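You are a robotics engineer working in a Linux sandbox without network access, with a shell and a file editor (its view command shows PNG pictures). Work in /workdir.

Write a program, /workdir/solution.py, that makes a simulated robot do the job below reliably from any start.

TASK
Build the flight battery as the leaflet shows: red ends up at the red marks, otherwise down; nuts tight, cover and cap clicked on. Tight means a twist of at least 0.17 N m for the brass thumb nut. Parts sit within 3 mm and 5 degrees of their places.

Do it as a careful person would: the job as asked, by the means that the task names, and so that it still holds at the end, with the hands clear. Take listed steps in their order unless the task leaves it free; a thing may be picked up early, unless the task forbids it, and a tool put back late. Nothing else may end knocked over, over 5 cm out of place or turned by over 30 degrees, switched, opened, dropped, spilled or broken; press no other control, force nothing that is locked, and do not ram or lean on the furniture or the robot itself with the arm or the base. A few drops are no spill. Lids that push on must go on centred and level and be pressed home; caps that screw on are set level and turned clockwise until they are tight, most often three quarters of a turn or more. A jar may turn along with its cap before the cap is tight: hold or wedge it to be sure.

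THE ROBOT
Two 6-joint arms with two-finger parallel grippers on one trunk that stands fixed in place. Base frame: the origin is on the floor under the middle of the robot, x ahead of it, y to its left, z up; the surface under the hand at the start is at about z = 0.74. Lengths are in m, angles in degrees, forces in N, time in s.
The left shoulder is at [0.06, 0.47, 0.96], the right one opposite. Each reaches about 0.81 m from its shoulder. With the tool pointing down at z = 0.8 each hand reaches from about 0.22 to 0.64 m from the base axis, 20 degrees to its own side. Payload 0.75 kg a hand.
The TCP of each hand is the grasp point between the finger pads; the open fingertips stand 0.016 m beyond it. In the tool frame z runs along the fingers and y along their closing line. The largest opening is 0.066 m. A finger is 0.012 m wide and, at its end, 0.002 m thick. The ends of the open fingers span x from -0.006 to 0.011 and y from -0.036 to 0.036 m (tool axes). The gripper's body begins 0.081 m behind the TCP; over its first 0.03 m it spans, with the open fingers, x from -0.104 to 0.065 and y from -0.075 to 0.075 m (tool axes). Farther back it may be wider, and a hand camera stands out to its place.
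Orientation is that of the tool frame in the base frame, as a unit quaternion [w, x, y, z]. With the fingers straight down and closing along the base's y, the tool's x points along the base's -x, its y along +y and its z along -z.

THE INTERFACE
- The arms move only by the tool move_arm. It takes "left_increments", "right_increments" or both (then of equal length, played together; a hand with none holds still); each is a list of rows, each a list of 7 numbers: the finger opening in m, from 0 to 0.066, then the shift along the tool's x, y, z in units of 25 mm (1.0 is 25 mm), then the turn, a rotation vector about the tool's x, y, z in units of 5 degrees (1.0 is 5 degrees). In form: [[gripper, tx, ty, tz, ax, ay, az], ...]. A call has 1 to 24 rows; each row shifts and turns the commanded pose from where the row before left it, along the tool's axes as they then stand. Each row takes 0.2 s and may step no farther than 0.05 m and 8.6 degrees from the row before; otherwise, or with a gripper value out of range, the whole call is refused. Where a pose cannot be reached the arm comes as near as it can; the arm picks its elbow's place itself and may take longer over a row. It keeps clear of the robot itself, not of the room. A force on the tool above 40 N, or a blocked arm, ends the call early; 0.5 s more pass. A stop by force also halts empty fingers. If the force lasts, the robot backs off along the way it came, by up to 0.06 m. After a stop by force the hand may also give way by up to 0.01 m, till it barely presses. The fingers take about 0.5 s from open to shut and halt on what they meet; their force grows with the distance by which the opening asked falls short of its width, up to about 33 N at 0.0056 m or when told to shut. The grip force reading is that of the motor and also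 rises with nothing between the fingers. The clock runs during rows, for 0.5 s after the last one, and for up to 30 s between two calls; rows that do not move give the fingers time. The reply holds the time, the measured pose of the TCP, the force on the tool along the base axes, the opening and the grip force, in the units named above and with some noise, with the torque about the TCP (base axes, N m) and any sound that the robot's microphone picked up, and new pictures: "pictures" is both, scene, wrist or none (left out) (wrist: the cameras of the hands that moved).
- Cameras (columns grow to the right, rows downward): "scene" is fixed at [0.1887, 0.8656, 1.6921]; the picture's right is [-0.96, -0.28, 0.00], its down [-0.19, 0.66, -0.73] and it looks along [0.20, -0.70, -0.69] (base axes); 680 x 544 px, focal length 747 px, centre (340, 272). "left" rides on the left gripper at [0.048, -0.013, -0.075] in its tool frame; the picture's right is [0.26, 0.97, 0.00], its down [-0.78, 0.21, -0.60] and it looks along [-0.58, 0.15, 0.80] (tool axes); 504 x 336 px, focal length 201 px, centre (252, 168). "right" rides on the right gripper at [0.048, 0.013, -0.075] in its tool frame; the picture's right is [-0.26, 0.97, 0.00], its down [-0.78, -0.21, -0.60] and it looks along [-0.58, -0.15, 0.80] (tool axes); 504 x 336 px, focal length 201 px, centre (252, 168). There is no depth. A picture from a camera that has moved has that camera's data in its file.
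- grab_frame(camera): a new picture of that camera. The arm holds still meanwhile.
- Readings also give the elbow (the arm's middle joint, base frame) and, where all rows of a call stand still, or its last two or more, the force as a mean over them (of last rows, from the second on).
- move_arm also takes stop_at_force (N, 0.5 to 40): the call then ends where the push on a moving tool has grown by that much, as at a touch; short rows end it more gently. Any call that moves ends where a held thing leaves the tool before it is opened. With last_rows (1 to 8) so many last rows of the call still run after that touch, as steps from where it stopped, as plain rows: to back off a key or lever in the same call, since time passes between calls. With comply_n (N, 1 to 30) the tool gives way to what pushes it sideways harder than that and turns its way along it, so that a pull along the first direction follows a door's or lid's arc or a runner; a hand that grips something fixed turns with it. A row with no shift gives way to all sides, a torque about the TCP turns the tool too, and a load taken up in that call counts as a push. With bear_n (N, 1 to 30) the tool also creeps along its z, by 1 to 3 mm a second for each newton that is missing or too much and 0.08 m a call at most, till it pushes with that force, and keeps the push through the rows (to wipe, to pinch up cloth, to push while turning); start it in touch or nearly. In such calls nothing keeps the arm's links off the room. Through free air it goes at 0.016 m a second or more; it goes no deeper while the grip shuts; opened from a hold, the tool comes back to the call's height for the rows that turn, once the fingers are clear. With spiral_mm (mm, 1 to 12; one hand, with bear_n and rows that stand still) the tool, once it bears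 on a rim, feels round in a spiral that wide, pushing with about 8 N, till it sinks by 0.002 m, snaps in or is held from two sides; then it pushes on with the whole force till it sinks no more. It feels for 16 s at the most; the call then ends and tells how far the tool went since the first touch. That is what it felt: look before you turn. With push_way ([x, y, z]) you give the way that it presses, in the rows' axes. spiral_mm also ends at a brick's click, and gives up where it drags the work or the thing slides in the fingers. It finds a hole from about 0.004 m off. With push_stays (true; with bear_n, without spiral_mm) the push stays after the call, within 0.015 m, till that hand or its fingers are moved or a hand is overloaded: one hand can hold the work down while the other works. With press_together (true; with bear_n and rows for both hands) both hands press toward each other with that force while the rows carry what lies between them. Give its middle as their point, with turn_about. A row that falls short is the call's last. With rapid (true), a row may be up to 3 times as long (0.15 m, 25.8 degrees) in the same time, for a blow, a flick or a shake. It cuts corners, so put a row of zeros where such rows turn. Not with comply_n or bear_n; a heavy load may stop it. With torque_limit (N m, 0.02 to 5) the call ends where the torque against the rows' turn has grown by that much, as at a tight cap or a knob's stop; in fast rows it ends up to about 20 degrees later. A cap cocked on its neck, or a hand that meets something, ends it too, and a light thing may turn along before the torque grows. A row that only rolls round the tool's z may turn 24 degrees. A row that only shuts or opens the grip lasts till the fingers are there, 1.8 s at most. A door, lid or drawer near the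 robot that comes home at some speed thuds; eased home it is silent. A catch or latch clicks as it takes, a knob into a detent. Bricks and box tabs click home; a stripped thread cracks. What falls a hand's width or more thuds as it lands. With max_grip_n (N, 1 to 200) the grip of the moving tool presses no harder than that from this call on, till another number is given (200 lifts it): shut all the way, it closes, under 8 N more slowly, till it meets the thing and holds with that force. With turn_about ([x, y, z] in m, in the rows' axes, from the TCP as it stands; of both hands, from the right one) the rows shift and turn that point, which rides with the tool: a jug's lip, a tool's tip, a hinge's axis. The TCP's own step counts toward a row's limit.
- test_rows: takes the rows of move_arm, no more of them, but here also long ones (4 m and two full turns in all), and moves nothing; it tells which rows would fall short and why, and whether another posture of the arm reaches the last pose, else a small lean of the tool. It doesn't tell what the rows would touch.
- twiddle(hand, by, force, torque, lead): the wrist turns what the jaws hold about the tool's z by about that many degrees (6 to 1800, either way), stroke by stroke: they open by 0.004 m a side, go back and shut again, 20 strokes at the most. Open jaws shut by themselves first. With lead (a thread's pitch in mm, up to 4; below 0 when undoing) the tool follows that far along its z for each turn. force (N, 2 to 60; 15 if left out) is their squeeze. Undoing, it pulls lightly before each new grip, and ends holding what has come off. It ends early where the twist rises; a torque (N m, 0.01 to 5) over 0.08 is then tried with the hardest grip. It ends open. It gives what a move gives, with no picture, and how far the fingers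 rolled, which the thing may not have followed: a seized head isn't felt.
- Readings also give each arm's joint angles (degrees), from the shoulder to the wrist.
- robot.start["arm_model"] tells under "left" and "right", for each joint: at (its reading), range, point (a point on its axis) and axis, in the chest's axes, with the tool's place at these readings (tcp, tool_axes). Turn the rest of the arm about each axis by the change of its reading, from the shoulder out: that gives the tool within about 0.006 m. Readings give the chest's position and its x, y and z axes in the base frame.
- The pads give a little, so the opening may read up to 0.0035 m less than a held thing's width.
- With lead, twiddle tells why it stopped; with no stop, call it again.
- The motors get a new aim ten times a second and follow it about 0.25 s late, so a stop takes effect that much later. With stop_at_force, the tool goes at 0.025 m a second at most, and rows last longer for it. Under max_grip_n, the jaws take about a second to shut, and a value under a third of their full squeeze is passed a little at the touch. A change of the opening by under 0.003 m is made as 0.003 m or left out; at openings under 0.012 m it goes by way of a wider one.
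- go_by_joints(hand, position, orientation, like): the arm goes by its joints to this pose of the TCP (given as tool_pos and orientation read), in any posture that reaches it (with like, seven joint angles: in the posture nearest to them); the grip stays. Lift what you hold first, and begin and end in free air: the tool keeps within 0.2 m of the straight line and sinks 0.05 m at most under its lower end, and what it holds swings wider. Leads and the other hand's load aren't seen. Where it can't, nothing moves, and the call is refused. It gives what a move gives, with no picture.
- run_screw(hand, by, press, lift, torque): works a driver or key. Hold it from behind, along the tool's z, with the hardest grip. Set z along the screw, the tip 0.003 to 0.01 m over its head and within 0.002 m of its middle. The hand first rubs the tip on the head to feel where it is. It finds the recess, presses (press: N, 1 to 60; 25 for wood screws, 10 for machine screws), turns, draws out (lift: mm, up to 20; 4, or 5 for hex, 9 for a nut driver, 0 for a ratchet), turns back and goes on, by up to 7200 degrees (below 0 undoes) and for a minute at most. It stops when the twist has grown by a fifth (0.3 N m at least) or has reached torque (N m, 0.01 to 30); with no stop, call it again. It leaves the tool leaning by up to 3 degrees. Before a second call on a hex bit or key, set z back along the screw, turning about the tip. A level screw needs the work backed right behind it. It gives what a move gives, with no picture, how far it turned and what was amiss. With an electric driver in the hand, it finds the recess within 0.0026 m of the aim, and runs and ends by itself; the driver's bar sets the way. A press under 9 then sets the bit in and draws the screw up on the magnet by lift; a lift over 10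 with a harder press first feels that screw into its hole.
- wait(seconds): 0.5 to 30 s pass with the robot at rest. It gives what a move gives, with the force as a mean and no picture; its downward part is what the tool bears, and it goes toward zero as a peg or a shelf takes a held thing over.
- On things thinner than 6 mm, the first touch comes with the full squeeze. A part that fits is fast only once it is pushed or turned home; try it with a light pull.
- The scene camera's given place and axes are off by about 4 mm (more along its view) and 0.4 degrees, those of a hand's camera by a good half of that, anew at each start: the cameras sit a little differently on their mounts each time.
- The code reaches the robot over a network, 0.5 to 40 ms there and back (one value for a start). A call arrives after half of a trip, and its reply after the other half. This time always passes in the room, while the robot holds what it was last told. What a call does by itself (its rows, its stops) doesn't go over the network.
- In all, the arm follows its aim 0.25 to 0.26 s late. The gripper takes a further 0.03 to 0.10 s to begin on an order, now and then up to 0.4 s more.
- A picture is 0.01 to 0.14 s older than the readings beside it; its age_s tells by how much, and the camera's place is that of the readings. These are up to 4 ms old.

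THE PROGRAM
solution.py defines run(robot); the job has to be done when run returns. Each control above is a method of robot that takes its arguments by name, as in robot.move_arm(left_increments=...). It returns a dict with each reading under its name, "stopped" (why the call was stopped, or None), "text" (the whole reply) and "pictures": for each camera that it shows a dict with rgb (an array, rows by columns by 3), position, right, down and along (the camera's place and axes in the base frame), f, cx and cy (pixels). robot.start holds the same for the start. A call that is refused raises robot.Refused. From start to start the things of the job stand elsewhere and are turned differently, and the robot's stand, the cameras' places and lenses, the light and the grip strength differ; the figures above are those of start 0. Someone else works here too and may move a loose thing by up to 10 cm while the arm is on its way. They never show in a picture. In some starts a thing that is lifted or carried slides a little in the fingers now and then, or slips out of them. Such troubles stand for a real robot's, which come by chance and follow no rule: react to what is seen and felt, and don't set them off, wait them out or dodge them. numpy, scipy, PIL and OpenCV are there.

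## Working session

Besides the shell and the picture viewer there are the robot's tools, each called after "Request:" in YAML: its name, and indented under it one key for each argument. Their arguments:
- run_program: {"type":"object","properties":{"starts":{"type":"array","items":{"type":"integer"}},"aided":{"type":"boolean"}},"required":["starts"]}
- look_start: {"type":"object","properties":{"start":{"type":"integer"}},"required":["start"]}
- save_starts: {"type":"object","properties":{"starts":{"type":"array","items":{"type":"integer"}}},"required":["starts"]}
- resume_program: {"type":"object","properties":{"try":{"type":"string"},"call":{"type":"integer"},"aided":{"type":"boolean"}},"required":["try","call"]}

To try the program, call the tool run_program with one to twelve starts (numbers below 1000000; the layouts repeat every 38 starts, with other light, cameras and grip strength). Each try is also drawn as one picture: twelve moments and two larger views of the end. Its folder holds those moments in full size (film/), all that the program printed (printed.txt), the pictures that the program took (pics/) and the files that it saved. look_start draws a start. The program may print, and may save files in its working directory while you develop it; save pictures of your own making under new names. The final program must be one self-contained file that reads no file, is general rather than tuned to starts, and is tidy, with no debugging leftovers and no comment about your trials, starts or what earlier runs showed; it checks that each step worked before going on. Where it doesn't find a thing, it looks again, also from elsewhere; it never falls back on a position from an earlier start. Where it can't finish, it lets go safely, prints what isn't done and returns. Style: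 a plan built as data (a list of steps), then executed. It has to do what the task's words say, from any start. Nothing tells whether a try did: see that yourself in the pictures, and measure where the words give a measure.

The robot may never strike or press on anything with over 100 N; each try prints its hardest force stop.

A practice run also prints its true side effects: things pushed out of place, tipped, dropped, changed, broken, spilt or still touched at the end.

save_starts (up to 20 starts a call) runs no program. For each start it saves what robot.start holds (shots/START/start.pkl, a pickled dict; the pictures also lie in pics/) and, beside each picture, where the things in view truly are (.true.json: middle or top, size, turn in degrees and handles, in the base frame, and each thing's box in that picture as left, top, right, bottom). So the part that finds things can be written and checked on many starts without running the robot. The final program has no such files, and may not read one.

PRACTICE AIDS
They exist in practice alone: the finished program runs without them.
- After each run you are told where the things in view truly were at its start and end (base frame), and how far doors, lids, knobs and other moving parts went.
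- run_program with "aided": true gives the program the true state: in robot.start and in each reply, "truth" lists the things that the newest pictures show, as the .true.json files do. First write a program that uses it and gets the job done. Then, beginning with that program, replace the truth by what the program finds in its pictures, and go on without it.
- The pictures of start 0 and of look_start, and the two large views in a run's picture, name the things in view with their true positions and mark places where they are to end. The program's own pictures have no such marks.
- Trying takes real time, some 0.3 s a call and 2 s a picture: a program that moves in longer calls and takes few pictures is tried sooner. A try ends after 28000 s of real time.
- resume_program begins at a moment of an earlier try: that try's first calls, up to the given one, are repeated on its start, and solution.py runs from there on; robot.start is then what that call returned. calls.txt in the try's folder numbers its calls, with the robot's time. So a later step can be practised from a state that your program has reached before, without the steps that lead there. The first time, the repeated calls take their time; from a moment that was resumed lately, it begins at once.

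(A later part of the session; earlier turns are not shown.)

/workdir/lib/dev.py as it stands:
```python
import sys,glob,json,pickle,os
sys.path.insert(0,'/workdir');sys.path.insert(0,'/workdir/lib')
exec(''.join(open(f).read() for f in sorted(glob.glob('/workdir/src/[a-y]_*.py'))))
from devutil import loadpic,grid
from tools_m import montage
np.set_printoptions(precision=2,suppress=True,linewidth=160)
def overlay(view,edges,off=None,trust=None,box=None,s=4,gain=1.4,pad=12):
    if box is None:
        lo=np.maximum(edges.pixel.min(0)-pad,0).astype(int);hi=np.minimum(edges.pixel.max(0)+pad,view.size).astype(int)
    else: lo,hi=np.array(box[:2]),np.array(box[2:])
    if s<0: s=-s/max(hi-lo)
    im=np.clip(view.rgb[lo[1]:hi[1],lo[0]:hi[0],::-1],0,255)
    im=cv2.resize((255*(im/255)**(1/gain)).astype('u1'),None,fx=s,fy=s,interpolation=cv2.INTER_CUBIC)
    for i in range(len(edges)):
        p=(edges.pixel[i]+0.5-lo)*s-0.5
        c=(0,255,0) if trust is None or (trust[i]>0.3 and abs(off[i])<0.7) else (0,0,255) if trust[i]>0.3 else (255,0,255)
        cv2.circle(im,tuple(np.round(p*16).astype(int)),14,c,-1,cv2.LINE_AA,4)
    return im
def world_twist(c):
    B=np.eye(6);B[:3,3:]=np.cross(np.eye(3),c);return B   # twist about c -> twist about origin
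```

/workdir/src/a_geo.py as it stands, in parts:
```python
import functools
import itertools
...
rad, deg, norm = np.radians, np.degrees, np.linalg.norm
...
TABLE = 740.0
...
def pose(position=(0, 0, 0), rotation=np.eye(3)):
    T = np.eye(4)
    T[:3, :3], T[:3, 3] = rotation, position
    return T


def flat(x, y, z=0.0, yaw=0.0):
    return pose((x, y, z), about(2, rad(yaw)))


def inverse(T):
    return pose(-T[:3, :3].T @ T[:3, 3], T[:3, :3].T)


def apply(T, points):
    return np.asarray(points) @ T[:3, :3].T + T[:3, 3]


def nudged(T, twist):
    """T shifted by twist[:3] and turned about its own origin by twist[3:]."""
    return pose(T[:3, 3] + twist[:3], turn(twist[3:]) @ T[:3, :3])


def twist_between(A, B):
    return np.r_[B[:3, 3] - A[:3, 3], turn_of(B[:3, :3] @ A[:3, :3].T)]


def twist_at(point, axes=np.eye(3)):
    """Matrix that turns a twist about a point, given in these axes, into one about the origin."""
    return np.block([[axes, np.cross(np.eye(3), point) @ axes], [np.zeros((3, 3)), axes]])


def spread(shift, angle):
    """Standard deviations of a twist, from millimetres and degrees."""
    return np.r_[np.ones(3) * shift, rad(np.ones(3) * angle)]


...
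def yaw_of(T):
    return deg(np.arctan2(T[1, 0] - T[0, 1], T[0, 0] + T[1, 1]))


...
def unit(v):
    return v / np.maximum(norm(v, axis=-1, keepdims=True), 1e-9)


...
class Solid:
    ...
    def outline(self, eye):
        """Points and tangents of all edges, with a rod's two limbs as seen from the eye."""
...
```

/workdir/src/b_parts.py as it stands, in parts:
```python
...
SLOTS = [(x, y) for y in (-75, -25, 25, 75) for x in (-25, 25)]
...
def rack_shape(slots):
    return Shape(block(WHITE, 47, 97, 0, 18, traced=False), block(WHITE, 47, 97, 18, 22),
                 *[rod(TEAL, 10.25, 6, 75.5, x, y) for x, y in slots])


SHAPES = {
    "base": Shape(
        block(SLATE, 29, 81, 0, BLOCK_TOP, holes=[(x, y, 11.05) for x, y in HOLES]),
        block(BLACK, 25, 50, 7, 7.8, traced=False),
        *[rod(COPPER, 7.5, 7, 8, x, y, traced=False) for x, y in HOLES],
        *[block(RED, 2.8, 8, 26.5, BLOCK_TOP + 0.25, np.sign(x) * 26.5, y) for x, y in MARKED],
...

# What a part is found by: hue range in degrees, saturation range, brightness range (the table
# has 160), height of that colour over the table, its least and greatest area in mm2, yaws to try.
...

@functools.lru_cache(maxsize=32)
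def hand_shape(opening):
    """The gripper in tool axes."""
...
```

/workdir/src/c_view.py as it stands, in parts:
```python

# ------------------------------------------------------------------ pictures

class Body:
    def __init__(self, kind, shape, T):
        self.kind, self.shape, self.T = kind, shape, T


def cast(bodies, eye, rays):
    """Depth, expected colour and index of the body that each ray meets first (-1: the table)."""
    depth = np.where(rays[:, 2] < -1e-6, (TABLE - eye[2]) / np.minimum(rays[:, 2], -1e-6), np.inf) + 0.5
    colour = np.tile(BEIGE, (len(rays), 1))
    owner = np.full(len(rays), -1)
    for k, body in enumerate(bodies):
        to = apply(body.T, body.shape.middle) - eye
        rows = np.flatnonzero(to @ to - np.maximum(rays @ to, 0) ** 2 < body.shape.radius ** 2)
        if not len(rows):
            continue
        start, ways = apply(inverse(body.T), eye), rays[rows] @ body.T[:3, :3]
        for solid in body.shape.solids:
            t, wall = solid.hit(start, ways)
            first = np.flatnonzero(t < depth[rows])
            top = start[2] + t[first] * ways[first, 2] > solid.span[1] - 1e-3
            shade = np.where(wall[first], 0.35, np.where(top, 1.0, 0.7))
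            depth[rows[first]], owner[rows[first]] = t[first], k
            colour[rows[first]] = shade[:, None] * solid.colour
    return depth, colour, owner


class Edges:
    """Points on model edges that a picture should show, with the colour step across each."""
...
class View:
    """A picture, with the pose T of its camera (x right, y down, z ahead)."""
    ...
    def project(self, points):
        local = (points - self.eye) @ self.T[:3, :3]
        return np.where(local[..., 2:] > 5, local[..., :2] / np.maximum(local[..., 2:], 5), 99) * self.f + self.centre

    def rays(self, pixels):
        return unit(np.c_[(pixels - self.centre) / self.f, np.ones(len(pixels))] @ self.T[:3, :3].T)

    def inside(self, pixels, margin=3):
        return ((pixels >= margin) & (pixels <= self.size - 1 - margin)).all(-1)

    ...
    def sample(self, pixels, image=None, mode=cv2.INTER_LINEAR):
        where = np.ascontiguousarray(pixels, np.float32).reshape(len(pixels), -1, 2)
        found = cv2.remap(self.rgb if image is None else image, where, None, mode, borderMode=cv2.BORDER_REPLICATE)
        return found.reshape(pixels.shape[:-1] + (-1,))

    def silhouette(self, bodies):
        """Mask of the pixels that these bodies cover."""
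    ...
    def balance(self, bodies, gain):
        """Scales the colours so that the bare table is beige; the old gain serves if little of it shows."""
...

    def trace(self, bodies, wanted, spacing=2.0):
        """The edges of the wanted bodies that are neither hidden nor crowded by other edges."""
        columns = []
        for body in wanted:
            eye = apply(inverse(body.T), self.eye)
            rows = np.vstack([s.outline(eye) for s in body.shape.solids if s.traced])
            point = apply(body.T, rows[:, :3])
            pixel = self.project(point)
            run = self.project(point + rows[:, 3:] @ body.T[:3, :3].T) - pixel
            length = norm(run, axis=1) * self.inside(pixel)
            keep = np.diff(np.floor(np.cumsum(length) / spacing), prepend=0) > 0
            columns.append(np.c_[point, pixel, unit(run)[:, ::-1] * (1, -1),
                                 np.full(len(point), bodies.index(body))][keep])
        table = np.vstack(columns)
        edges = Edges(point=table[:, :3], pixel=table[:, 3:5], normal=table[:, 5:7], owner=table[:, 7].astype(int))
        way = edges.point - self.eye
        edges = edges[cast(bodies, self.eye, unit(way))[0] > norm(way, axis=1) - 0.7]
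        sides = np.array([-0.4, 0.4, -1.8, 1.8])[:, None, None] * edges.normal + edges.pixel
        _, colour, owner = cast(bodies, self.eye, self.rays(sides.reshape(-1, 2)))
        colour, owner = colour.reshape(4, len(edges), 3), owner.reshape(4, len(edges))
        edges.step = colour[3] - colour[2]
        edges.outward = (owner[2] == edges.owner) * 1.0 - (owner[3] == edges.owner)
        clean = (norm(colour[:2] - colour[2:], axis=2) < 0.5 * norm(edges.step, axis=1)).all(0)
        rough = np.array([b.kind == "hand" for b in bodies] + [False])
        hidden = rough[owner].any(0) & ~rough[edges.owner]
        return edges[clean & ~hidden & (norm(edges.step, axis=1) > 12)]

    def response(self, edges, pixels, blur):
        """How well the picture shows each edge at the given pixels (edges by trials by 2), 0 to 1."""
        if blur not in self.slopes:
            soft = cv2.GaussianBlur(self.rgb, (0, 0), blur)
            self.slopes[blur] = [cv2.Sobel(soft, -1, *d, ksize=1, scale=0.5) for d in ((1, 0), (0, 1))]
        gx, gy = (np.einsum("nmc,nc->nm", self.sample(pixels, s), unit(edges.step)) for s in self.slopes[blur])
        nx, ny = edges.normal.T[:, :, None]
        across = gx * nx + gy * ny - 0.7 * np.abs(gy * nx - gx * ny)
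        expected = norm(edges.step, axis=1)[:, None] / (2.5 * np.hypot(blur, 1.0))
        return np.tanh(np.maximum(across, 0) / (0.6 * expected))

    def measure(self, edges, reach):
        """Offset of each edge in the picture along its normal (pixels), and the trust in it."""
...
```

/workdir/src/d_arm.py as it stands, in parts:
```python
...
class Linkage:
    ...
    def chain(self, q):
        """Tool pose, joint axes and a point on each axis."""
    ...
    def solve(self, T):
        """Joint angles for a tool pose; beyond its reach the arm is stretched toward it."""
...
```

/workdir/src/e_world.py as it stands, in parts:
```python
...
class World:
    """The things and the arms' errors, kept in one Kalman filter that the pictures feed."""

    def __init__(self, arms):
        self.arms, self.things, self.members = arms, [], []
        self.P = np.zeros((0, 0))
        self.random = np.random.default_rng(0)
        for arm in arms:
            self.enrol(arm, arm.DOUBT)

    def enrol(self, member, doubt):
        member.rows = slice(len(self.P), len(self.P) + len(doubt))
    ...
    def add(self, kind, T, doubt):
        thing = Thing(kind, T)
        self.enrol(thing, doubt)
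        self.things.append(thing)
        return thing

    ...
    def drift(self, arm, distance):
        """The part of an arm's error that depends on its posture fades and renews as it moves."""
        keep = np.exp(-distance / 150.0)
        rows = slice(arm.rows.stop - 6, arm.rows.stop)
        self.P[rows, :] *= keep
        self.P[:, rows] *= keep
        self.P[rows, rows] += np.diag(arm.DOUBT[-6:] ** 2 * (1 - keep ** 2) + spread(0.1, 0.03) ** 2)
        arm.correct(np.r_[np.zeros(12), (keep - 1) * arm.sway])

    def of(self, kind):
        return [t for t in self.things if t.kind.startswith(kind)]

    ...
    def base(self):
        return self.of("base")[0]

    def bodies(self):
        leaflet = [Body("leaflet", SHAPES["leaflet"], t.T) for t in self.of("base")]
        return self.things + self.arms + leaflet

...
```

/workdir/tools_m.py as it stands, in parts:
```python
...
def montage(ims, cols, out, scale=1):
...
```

View /workdir/v/m.png

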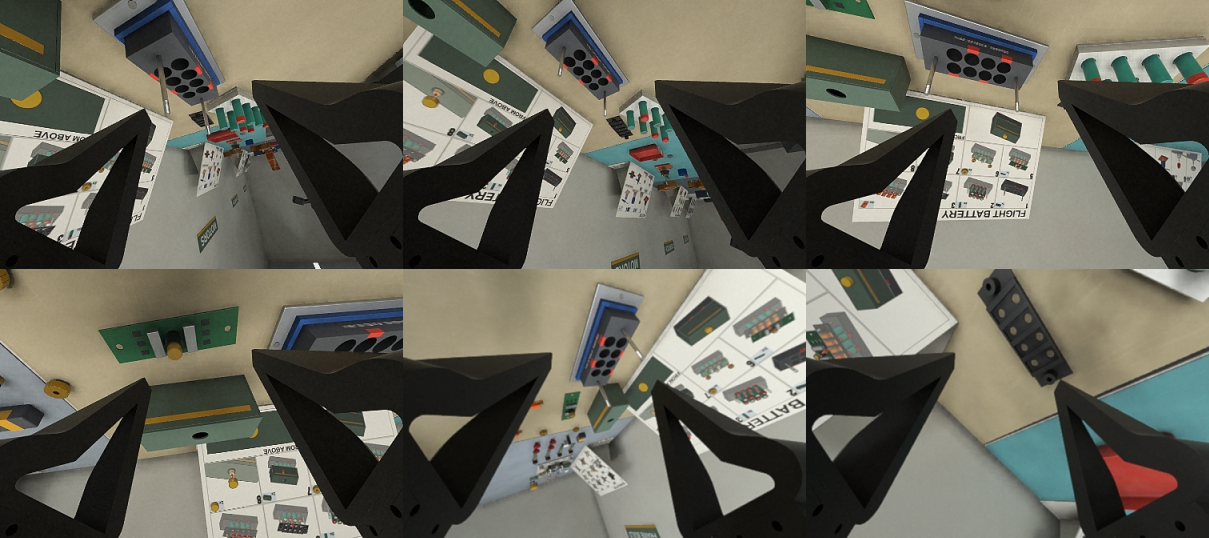

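```bash
cd /workdir && python3 - <<'E'
import re
s=open('src/c_view.py').read()
s=s.replace('''    """Depth, expected colour and index of the body that each ray meets first (-1: the table)."""
    depth = np.where(rays[:, 2] < -1e-6, (TABLE - eye[2]) / np.minimum(rays[:, 2], -1e-6), np.inf) + 0.5
''','''    """Depth, expected colour and index of the body that each ray meets first (-1: none)."""
    depth = np.full(len(rays), np.inf)
''')
a=s.index('    def trace(');b=s.index('    def response(')
s=s[:a]+'''    def trace(self, body, others, spacing=2.0):
        """The edges of a body that are neither hidden nor crowded by other edges."""
        bodies = [body] + others
        eye = apply(inverse(body.T), self.eye)
        rows = np.vstack([s.outline(eye) for s in body.shape.solids if s.traced])
        point = apply(body.T, rows[:, :3])
        pixel = self.project(point)
        run = self.project(point + rows[:, 3:] @ body.T[:3, :3].T) - pixel
        length = norm(run, axis=1) * self.inside(pixel)
        edges = Edges(point=point, pixel=pixel, normal=unit(run)[:, ::-1] * (1, -1))
        edges = edges[np.diff(np.floor(np.cumsum(length) / spacing), prepend=0) > 0]
        way = edges.point - self.eye
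        edges = edges[cast(bodies, self.eye, unit(way))[0] > norm(way, axis=1) - 0.7]
        sides = np.array([-0.4, 0.4, -1.8, 1.8])[:, None, None] * edges.normal + edges.pixel
        _, colour, owner = cast(bodies, self.eye, self.rays(sides.reshape(-1, 2)))
        colour, owner = colour.reshape(4, len(edges), 3), owner.reshape(4, len(edges))
        edges.step = colour[3] - colour[2]
        edges.outward = (owner[2] == 0) * 1.0 - (owner[3] == 0)
        clean = (norm(colour[:2] - colour[2:], axis=2) < 0.5 * norm(edges.step, axis=1)).all(0)
        rough = np.array([False] + [b.kind == "hand" for b in others] + [False])
        return edges[clean & ~rough[owner].any(0) & (owner == 0).any(0) & (norm(edges.step, axis=1) > 12)]

'''+s[b:]
s+='''
    def search(self, body, others, S):
        """Tries poses of a body, spread by the covariance S. Gives the best score and that pose."""
        edges = self.trace(body, others, 3.0)
        if len(edges) < 10:
            return 0.0, body.T
        edges = edges[::1 + len(edges) // 150]
        root = np.linalg.cholesky(S)
        flow = self.flow(edges.point) @ twist_at(body.T[:3, 3]) @ root
        _, swing, ways = np.linalg.svd(np.einsum("nk,nkj->nj", edges.normal, flow) / len(edges) ** 0.5, False)
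        best, limit = np.zeros((1, 6)), np.inf
        for blur in (5.0, 3.0, 1.7, 1.0):
            if blur > 1 and (swing[0] < blur / 1.5 or 4 * blur > np.ptp(edges.pixel, axis=0).max()):
                continue
            count = 1500 if limit > swing[0] > 2 * blur else 400
            jumps = RANDOM.normal(size=(count, 6)) * np.minimum(1.2, limit / np.maximum(swing, 1e-9)) @ ways
            trials = np.vstack([best, best[np.arange(count) % len(best)] + jumps])
            pixels = edges.pixel[:, None] + (flow @ trials.T).transpose(0, 2, 1)
            score = self.response(edges, pixels, blur).mean(0) - 0.004 * (trials ** 2).sum(1)
            best, limit = trials[np.argsort(-score)[:5]], blur / 3
        return score.max(), nudged(body.T, root @ best[0])

    def refine(self, body, others, expected, S):
        """Moves a body onto its edges, held by a prior. Gives the share of them found and the new covariance."""
        prior = np.diag(np.r_[np.zeros(6), 0.2 ** -2])
        prior[:6, :6] = np.linalg.inv(S)
        for reach in (3.0, 2.0, 1.5):
            edges = self.trace(body, others)
            if len(edges) < 14:
                return None, S
            offset, trust = self.measure(edges, reach)
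            flow = self.flow(edges.point) @ twist_at(body.T[:3, 3])
            J = np.c_[np.einsum("nk,nkj->nj", edges.normal, flow), edges.outward]
            pull, change = prior @ np.r_[twist_between(expected, body.T), 0], np.zeros(7)
            for width in (1.0, 0.5, 0.33, 0.33):
                weight = trust / (1 + ((offset - J @ change) / (width * reach)) ** 2) / EDGE_NOISE ** 2
                H = J.T @ (weight[:, None] * J) + prior
                change = np.linalg.solve(H, J.T @ (weight * offset) - pull)
            body.T = nudged(body.T, change[:6])
        self.fitted = edges, offset - J @ change, trust
        return np.mean((trust > 0.3) & (np.abs(offset - J @ change) < 0.8)), np.linalg.inv(H)[:6, :6]

    def bare(self, body, others):
        """Share of a body that lies in the picture and is not hidden by the others."""
        points = apply(body.T, body.shape.points[::1 + len(body.shape.points) // 150])
        way = points - self.eye
        return np.mean(self.inside(self.project(points)) & (cast(others, self.eye, unit(way))[0] > norm(way, axis=1) - 3))

    def blobs(self, look, others, bounds):
        """Middles of the patches of a part's colour, as they lie at its height within the bounds."""
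        (x0, x1), (y0, y1) = bounds
        grid = np.stack(np.meshgrid(np.arange(x0, x1, 2.0), np.arange(y0, y1, 2.0), [TABLE + look.height]), -1)[:, :, 0]
        pixels = self.project(grid)
        hue, vivid, bright = self.sample(pixels, cv2.cvtColor(cv2.GaussianBlur(self.rgb, (0, 0), 0.7), cv2.COLOR_RGB2HSV),
                                         cv2.INTER_NEAREST).transpose(2, 0, 1)
        covered = cv2.dilate(self.silhouette(others), np.ones((5, 5), np.uint8))
        mask = (self.inside(pixels) & (unit(grid - self.eye)[..., 2] < -0.42)
                & (self.sample(pixels, covered, cv2.INTER_NEAREST)[..., 0] == 0))
        for value, (low, high) in ((hue, look.hue), (vivid, look.saturation), (bright, look.brightness)):
            mask &= (low <= value) & (value <= high)
        mask = cv2.morphologyEx(mask.astype(np.uint8), cv2.MORPH_OPEN, np.ones((2, 2), np.uint8))
        count, labels = cv2.connectedComponents(cv2.dilate(mask, np.ones((1 + look.gap // 2,) * 2, np.uint8)))
        patches = sorted((grid[(labels == k) & (mask > 0)] for k in range(1, count)), key=len, reverse=True)
        return [np.mean(cv2.boxPoints(cv2.minAreaRect(p[:, :2].astype(np.float32))), axis=0)
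                for p in patches if look.area[0] <= 4 * len(p) <= look.area[1]]
'''
s=s.replace('''class Body:''','''RANDOM = np.random.default_rng(0)
EDGE_NOISE = 0.9


class Body:''').replace("pictures\n\nRANDOM","pictures\n\nRANDOM")
open('src/c_view.py','w').write(s)

s=open('src/b_parts.py').read()
a=s.index('# What a part is found by');b=s.index('@functools')
s=s[:a]+'''# What a part is found by: its hue (degrees), saturation and brightness (the table has 160), the height
# of that colour over the table, its area (mm2), the gaps that it may have, and the yaws to try.
Look = collections.namedtuple("Look", "hue saturation brightness height area gap yaws")
LOOKS = {
    "base": Look((195, 245), (0.3, 1), (25, 255), 10, (300, 9000), 30, (0,)),
    "rack": Look((130, 190), (0.25, 1), (40, 255), 42, (2000, 22000), 50, range(-90, 90, 9)),
    "cover": Look((62, 165), (0.08, 0.42), (30, 190), 45, (5000, 40000), 10, range(-42, 43, 7)),
    "board": Look((95, 165), (0.35, 1), (25, 170), 2, (1500, 8000), 16, range(-88, 90, 8)),
    "frame": Look((0, 360), (0, 0.4), (5, 82), 6, (2500, 11000), 4, range(-88, 90, 8)),
    "link": Look((5, 31), (0.55, 1), (60, 255), 6, (200, 1400), 4, range(-90, 90, 12)),
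    "nut": Look((33, 58), (0.55, 1), (50, 255), 8, (200, 1400), 4, (0,)),
    "cap": Look((33, 58), (0.55, 1), (50, 255), 8, (200, 1400), 4, (0,)),
}


'''+s[b:]
open('src/b_parts.py','w').write(s)
s=open('src/a_geo.py').read()
s=s.replace("import functools","import collections\nimport functools")
open('src/a_geo.py','w').write(s)

s=open('src/d_arm.py').read()
s+='''

class Arm(Linkage):
    """An arm: its readings, its command, and the estimate of where its tool and camera truly are.

    Its errors are six joint offsets, a twist of the camera on its mount, and a small twist of the tool.
    """
    kind = "hand"
    DOUBT = np.r_[rad([1, 1.5, 2, 2, 3, 3]), spread(2.5, 0.3), spread(0.5, 0.15)]
    SAG, BAND = rad([0, 1.3, 0, 0, 0, 0]), rad([0.25, 0.9, 0.4, 0.25, 0.3, 0.5])

    def __init__(self, side, start):
        self.side, self.sign = side, 1 if side == "left" else -1
        super().__init__((60, 470 * self.sign, 960))
        self.error, self.held, self.gain = np.zeros(18), None, np.ones(3)
        self.read(start)
        self.mount = inverse(self.chain(self.q)[0]) @ View(start["pictures"][side]).T
        self.aim, self.asked = self.q - self.SAG, 66.0

    def read(self, reply):
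        w, x, y, z = reply[self.side + "_orientation"]
        self.q = self.solve(pose(1000 * np.array(reply[self.side + "_tool_pos"]), Rotation.from_quat([x, y, z, w]).as_matrix()))
        self.opening = 1000 * reply[self.side + "_grip_width"]
        self.force = np.array(reply[self.side + "_force"])
        self.shape = hand_shape(round(2 * max(self.opening, 0)) / 2)
        self.correct(0.0)

    def correct(self, change):
        self.error = self.error + change
        self.T = self.tool_at(self.q)

    def tool_at(self, q):
        return nudged(self.chain(q + self.error[:6])[0], self.error[12:])

    def joints_for(self, T):
        """The readings at which the tool truly stands at T."""
        return self.solve(nudged(T, -self.error[12:])) - self.error[:6]

    @property
    def lens(self):
        return nudged(self.mount, self.error[6:12])

    @property
    def camera(self):
        return self.T @ self.lens

    def motion(self, size):
        """How the tool's pose depends on the unknowns, as a twist about the origin."""
        _, axes, pivots = self.chain(self.q + self.error[:6])
        M = np.zeros((6, size))
        M[:, self.rows] = np.c_[np.c_[np.cross(pivots, axes), axes].T, np.zeros((6, 6)), twist_at(self.T[:3, 3])]
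        return M

    def camera_motion(self, size):
        M = self.motion(size)
        M[:, self.rows][:, 6:12] = twist_at(self.camera[:3, 3], self.T[:3, :3])
        return M
'''
open('src/d_arm.py','w').write(s)

s=open('src/e_world.py').read()
s=s[:s.index('    def bodies(self)')]
s=s.replace("        self.random = np.random.default_rng(0)\n","").replace("(keep - 1) * arm.sway","(keep - 1) * arm.error[12:]")
s=s.replace('''that the pictures feed."""
''','''that the pictures feed."""
    PICTURE_DOUBT = np.diag(spread(0.12, 0.08) ** 2)
''')
s+='''    def bodies(self, *without):
        leaflet = [Body("leaflet", SHAPES["leaflet"], t.T) for t in self.of("base")]
        return [b for b in self.things + self.arms + leaflet if b not in without]

    def view(self, arm, picture):
        view = View(picture)
        view.arm, view.T = arm, arm.camera
        arm.gain = view.balance(self.bodies(), arm.gain)
        return view

    def relative(self, view, body):
        """How the pose of a body, as the camera has it, depends on the unknowns; and its covariance."""
        size = len(self.P)
        A = twist_at(-body.T[:3, 3]) @ (body.motion(size) - view.arm.camera_motion(size))
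        return A, A @ self.P @ A.T + self.PICTURE_DOUBT

    def sight(self, view, body, least=0.6, start=None):
        """Fits a body to a picture; if enough of its edges show, all estimates learn from that.

        Gives True then, False if the body is not where it should be, None if it is out of sight.
        """
        view.T = view.arm.camera
        A, S = self.relative(view, body)
        probe, others = Body(body.kind, body.shape, body.T), self.bodies(body)
        probe.T = view.search(probe, others, S)[1] if start is None else start
        view.share, after = view.refine(probe, others, body.T, S)
        if view.share is None:
            return None
        twist, seen = twist_between(body.T, probe.T), inverse(view.T) @ probe.T
        view.surprise = twist @ np.linalg.solve(S, twist)
        if view.share < least or view.surprise > 45:
            return False
        gain = np.linalg.solve(S, A @ self.P).T
        for _ in range(2):
            left = twist_between(body.T, view.arm.camera @ seen) - self.PICTURE_DOUBT @ np.linalg.solve(S, twist)
            for member in self.members:
                member.correct(gain[member.rows] @ left)
        self.P -= gain @ (S - after) @ gain.T
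        self.P = (self.P + self.P.T) / 2
        view.T = view.arm.camera
        return True

    def spot(self, view, kind, bounds, without=()):
        """Poses at which a picture shows a part of this kind on the table, apart from the known things."""
        look, others = LOOKS[kind], self.bodies(*without)
        shape = rack_shape(SLOTS) if kind == "rack" else SHAPES[kind]
        rough = max(4.0, 0.14 * shape.radius)
        S = np.diag(spread((rough, rough, 0.3 * rough), (1.2, 1.2, 5 if len(look.yaws) > 1 else 2)) ** 2)
        for x, y in view.blobs(look, others, bounds)[:8]:
            guesses = [Body(kind, shape, flat(x, y, TABLE + 6 * (kind == "base"), yaw)) for yaw in look.yaws]
            if max(view.bare(guess, others) for guess in guesses[::3]) < 0.7:
                continue
            score, T = max((view.search(guess, others, S) for guess in guesses), key=lambda found: found[0])
            probe = Body(kind, shape, T)
            share = view.refine(probe, others, T, S)[0]
            view.last = score, share, view.bare(probe, others)
            if share is not None and share > 0.65 and view.bare(probe, others) > 0.7:
                yield probe
'''
open('src/e_world.py','w').write(s)
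E
cat > t.py <<'E'
exec(open('lib/dev.py').read())
import time
st=int(sys.argv[1])
LOG=pickle.load(open('runs/009_start%d/log.pkl'%st,'rb'));start=pickle.load(open('shots/%d/start.pkl'%st,'rb'))
arms={s:Arm(s,start) for s in('left','right')};W=World(list(arms.values()))
for s,a in arms.items():
    v=W.view(a,start['pictures'][s]);print(s,W.sight(v,a),v.share,a.error[6:12],np.sqrt(np.diag(W.P))[a.rows][6:12])
ims=[]
for l in LOG[::3]:
    a=arms[l['side']];T0=a.T
    for b in arms.values(): b.read(l['o'])
    W.drift(a,norm(a.T[:3,3]-T0[:3,3]));t=time.process_time()
    v=W.view(a,l['pic']);out=[]
    for th in list(W.things):
        if v.bare(th,W.bodies(th))>.4: r=W.sight(v,th);out.append('%s %s %.2f/%.0f'%(th.kind,r,v.share or 0,getattr(v,'surprise',0)))
    for kind in LOOKS if W.things else ['base']:
        if kind in('base','rack','cover','board','frame','cap') and W.of(kind): continue
        by=W.base.T[1,3] if W.things else 0
        for p in W.spot(v,kind,((270,790),(by-400,by+400))):
            th=W.add(kind,flat(*p.T[:2,3],TABLE+6*(kind=='base'),yaw_of(p.T)),spread((30,30,.3),(.1,.1,10)));th.shape=p.shape
            r=W.sight(v,th,start=p.T);out.append('NEW %s %s %s %s'%(kind,th.T[:3,3],np.array(v.last),r));ims.append(overlay(v,*v.fitted,s=-290))
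    print(l['side'][0],l['tag'],'%.1fs'%(time.process_time()-t),'; '.join(out))
for th in W.things: print(th.kind,th.T[:3,3],round(yaw_of(th.T),1),np.sqrt(np.diag(W.P))[th.rows][:3])
for a in arms.values(): print(deg(a.error[:6]),a.error[6:9],deg(a.error[9:12]))
montage(ims,5,'v/m.png')
E
python3 t.py 0
```

```text
left True 0.9242424242424242 [-1.38  0.37 -0.55 -0.   -0.   -0.  ] [0.29 0.47 0.49 0.   0.   0.  ]
right True 0.9850746268656716 [-1.28  1.54  0.3  -0.   -0.    0.  ] [0.28 0.46 0.47 0.   0.   0.  ]
r base 0.2s NEW base [583.47 -30.44 746.  ] [0.65 0.97 0.86] True
r base 0.8s base True 0.96/1
r base 0.5s base True 0.99/2; NEW frame [655.54 259.07 739.98] [0.63 0.78 1.  ] True
r base 1.1s base True 0.99/0; frame False 0.55/0; NEW board [ 561.35 -253.52  739.97] [0.76 0.95 0.93] True
r base 0.2s base True 0.97/1; frame True 0.71/0
r base 0.7s base True 0.98/0; frame True 0.89/0; NEW link [552.88 238.57 740.  ] [0.56 0.78 1.  ] True
r base 0.5s base True 0.99/1; frame True 0.76/0
r base 0.9s base True 0.98/0; board True 0.99/1; link False 0.25/0; NEW rack [526.44 224.69 739.74] [0.73 0.9  0.79] True; NEW cover [ 663.   -236.02  739.94] [0.79 1.   0.82] True
r link 0.3s base True 0.96/1; rack True 0.82/4; NEW link [ 445.72 -115.04  739.89] [0.81 0.99 1.  ] True
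r link 0.3s base True 0.95/1; board True 0.86/1; link True 0.95/4; NEW link [ 460.49 -213.06  739.86] [0.82 0.99 1.  ] True
r nut 0.4s base True 0.80/1; board True 0.92/0; rack True 0.86/1; cover True 0.91/2; link True 0.94/0; link True 1.00/0; NEW nut [ 615.24 -416.76  740.05] [0.72 0.83 1.  ] True; NEW nut [ 491.97 -383.82  740.04] [0.68 0.8  1.  ] True
r nut 0.1s cover True 0.88/1; nut True 0.90/1; nut True 0.75/0
r board 0.3s base True 0.98/0; frame True 1.00/0; board True 0.93/1; rack True 0.83/1; cover True 0.96/2; NEW cap [ 727.04 -341.6   740.  ] [0.87 1.   1.  ] True
r board 0.2s base True 0.99/3; board True 0.95/1; cover True 0.95/0; nut True 0.84/1
r cover 0.1s board True 0.97/1; cover True 0.93/1; cap True 1.00/0
r cover 0.1s board True 0.97/1; cover True 0.94/1
r finger 0.2s board True 0.84/0; cover True 0.93/1; link True 1.00/0; nut True 0.96/0; nut True 1.00/0; cap True 1.00/0; NEW link [ 362.64 -180.35  740.01] [0.77 0.91 1.  ] True; NEW link [ 408.57 -353.4   740.  ] [0.75 0.97 1.  ] True
r finger 0.1s link True 1.00/1; link True 1.00/2
l base 0.2s base True 0.99/8; frame True 0.91/0
l base 0.2s base True 0.98/2; cover True 0.94/1; link True 0.93/1; link True 0.98/0
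l base 0.2s base True 0.99/10; board True 0.91/1; cover True 0.97/1; nut True 0.83/0
l base 0.2s base True 0.96/3; board True 0.91/2; cover True 0.98/0; nut None 0.00/0; nut True 0.75/0
l base 0.3s base True 0.97/2; frame True 0.83/1; board True 0.92/0; rack True 0.92/1; link True 0.94/0; link True 0.97/0; nut True 0.88/0; nut True 0.91/0; link True 1.00/0
l base 0.3s base True 0.97/1; frame True 0.95/4; rack True 0.87/2; cover True 0.98/0; link True 1.00/0; link True 0.97/0; link True 0.96/0; link True 1.00/0
l base 0.2s base True 0.97/1; board True 0.93/1; cover True 0.97/0; link True 0.97/0; nut None 0.00/0; link True 0.97/0
l base 0.2s base True 0.96/1; board True 0.89/1; cover True 0.98/0; link True 0.93/0; nut None 0.00/0; nut None 0.00/0; link True 0.88/0
l rack 0.2s frame True 0.96/3; rack True 0.82/5
l rack 0.2s frame True 0.97/0; board True 0.93/0; rack True 0.81/3; link True 0.98/0; link True 0.94/0
l frame 0.1s frame True 0.93/4
l frame 0.2s frame True 0.94/4
l finger 0.1s frame True 0.98/0; rack True 0.93/1
l finger 0.1s frame True 0.98/0; link True 0.90/1
base [577.68 -27.27 747.5 ] 0.4 [0.5  0.58 0.14]
frame [653.86 262.53 740.1 ] -6.6 [0.59 0.64 0.22]
board [ 560.76 -253.43  740.13] 5.6 [0.6  0.57 0.14]
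link [550.06 243.   740.  ] 76.4 [1.18 2.52 0.3 ]
rack [522.25 227.16 739.91] 22.6 [0.53 0.55 0.19]
cover [ 663.21 -233.64  739.9 ] 1.5 [0.6  0.65 0.16]
link [ 444.29 -112.33  739.7 ] -12.6 [0.53 0.51 0.17]
link [ 459.81 -211.28  739.67] 12.7 [0.58 0.54 0.17]
nut [ 616.88 -413.43  739.83] -0.6 [0.83 0.65 0.23]
nut [ 492.56 -381.39  739.81] 0.9 [0.7  0.55 0.2 ]
cap [ 726.96 -337.69  739.99] 1.5 [0.82 0.72 0.29]
link [ 361.29 -179.16  739.85] -37.8 [0.6  0.59 0.25]
link [ 408.67 -352.2   739.86] -8.5 [0.7  0.57 0.25]
[ 1.53 -0.1  -0.25 -3.22  0.98 -2.24] [-1.34  0.65 -0.66] [ 0.02 -0.    0.05]
[ 0.3  -0.12  0.23  0.06 -1.87 -2.95] [-1.21  1.25  0.19] [-0.3  -0.14 -0.05]
```

```bash
cd /workdir && sed -i 's/spread((30,30,.3),(.1,.1,10))/spread((30,30,3 if kind=="base" else .2),(.1,.1,10))/; s/LOG\[::3\]/LOG[::int(sys.argv[2])]/' t.py && python3 t.py 0 2 | tail -16;  python3 t.py 5 2 | tail -17; python3 - <<'E'
import json,glob
for s in (0,5):
    seen={}
    for f in glob.glob('shots/%d/pics/*.true.json'%s):
        for t in json.load(open(f))['things']:
            if 'cell' not in t['name']: seen[tuple(t['centre'])]=(t['name'],t['centre'],t['size'],t['yaw']+90,t['foot_top_z'])
    for v in seen.values(): print(s,v)
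E
```

```text
l finger 0.1s frame True 0.98/0; rack True 0.93/1
l finger 0.1s frame True 0.96/1
base [578.   -27.36 747.87] 0.4 [0.4  0.47 0.11]
frame [654.47 262.52 740.28] -6.7 [0.49 0.53 0.16]
link [ 444.63 -112.28  739.84] -12.6 [0.41 0.42 0.13]
rack [522.84 227.17 740.05] 22.6 [0.45 0.46 0.14]
cover [ 663.49 -233.84  740.1 ] 1.5 [0.46 0.53 0.12]
board [ 561.1  -253.55  740.27] 5.6 [0.46 0.47 0.1 ]
link [ 459.89 -211.45  739.87] 12.6 [0.45 0.44 0.13]
nut [ 617.61 -413.58  739.88] 0.6 [0.6  0.54 0.16]
nut [ 492.88 -381.58  739.93] -0.2 [0.52 0.46 0.15]
cap [ 727.51 -337.95  740.  ] -0.6 [0.64 0.59 0.2 ]
link [ 361.6  -179.18  739.97] -37.7 [0.49 0.53 0.18]
link [ 408.82 -352.14  739.97] -8.7 [0.57 0.5  0.19]
[ 1.52 -0.13 -0.28 -3.18  0.94 -2.18] [-1.52  0.47 -0.62] [ 0.01  0.06 -0.02]
[ 0.28 -0.13  0.2   0.04 -1.87 -2.97] [-1.23  1.32  0.1 ] [-0.33 -0.14 -0.02]
l base 0.2s base True 0.99/2; cover True 0.97/0; board True 0.89/0; link True 0.88/0; link False 0.58/0; nut None 0.00/0; nut None 0.00/0; link True 1.00/0; link True 0.89/0
l finger 0.1s rack True 0.85/6; frame True 0.94/0
l finger 0.1s frame True 0.97/1; link True 0.96/1
base [576.26 -35.88 747.68] -0.5 [0.55 0.61 0.15]
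rack [519.9  247.09 740.09] -17.2 [0.66 0.63 0.17]
cover [ 655.23 -248.46  740.01] -5.1 [0.64 0.7  0.15]
board [ 550.32 -270.2   740.16] -4.0 [0.63 0.62 0.14]
frame [668.41 211.98 739.98] -0.1 [0.68 0.72 0.17]
link [ 444.13 -237.63  739.96] -2.9 [0.63 0.61 0.18]
link [ 389.24 -293.79  740.  ] -31.5 [0.84 0.75 0.2 ]
nut [ 721.83 -366.54  740.  ] -0.8 [1.56 1.17 0.2 ]
nut [ 490.68 -387.    739.96] -0.2 [0.74 0.75 0.18]
nut [ 427.04 -379.22  739.94] 0.7 [0.73 0.68 0.18]
link [ 432.03 -151.4   739.92] 20.9 [0.61 0.62 0.18]
link [ 350.88 -229.63  739.98] 2.0 [0.7  0.77 0.2 ]
[-0.47  0.14 -0.55 -0.36 -1.23 -2.17] [ 1.84  1.44 -1.65] [0.18 0.   0.1 ]
[ 0.02  0.37 -0.56 -1.92  1.74  2.88] [ 2.13 -0.7  -1.69] [ 0.07 -0.27  0.02]
0 ('link frame', [0.654, 0.259, 0.748], [0.148, 0.049, 0.017], -7.0, [0.74, 0.757])
0 ('copper link', [0.441, -0.114, 0.746], [0.016, 0.041, 0.013], -13.0, [0.74, 0.753])
0 ('copper link', [0.456, -0.213, 0.746], [0.016, 0.041, 0.013], 12.0, [0.74, 0.753])
0 ('copper link', [0.357, -0.18, 0.746], [0.016, 0.041, 0.013], -38.0, [0.74, 0.753])
0 ('copper link', [0.404, -0.354, 0.746], [0.016, 0.041, 0.013], -9.0, [0.74, 0.753])
0 ('balance board', [0.557, -0.256, 0.756], [0.148, 0.044, 0.033], 5.0, [0.74, 0.773])
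0 ('brass thumb nut', [0.487, -0.383, 0.747], [0.025, 0.025, 0.014], 19.0, [0.74, 0.754])
0 ('brass thumb nut', [0.612, -0.416, 0.747], [0.025, 0.025, 0.014], -19.0, [0.74, 0.754])
5 ('link frame', [0.665, 0.218, 0.748], [0.148, 0.049, 0.017], 0.0, [0.74, 0.757])
5 ('copper link', [0.432, -0.147, 0.746], [0.016, 0.041, 0.013], 21.0, [0.74, 0.753])
5 ('copper link', [0.445, -0.233, 0.746], [0.016, 0.041, 0.013], -3.0, [0.74, 0.753])
5 ('copper link', [0.382, -0.285, 0.746], [0.016, 0.041, 0.013], -25.0, [0.74, 0.753])
5 ('copper link', [0.352, -0.226, 0.746], [0.016, 0.041, 0.013], 2.0, [0.74, 0.753])
5 ('balance board', [0.552, -0.264, 0.756], [0.148, 0.044, 0.033], -3.0, [0.74, 0.773])
5 ('brass thumb nut', [0.429, -0.375, 0.747], [0.025, 0.025, 0.014], -6.0, [0.74, 0.754])
5 ('battery cover', [0.656, -0.241, 0.78], [0.162, 0.058, 0.079], -5.0, [0.74, 0.819])
```

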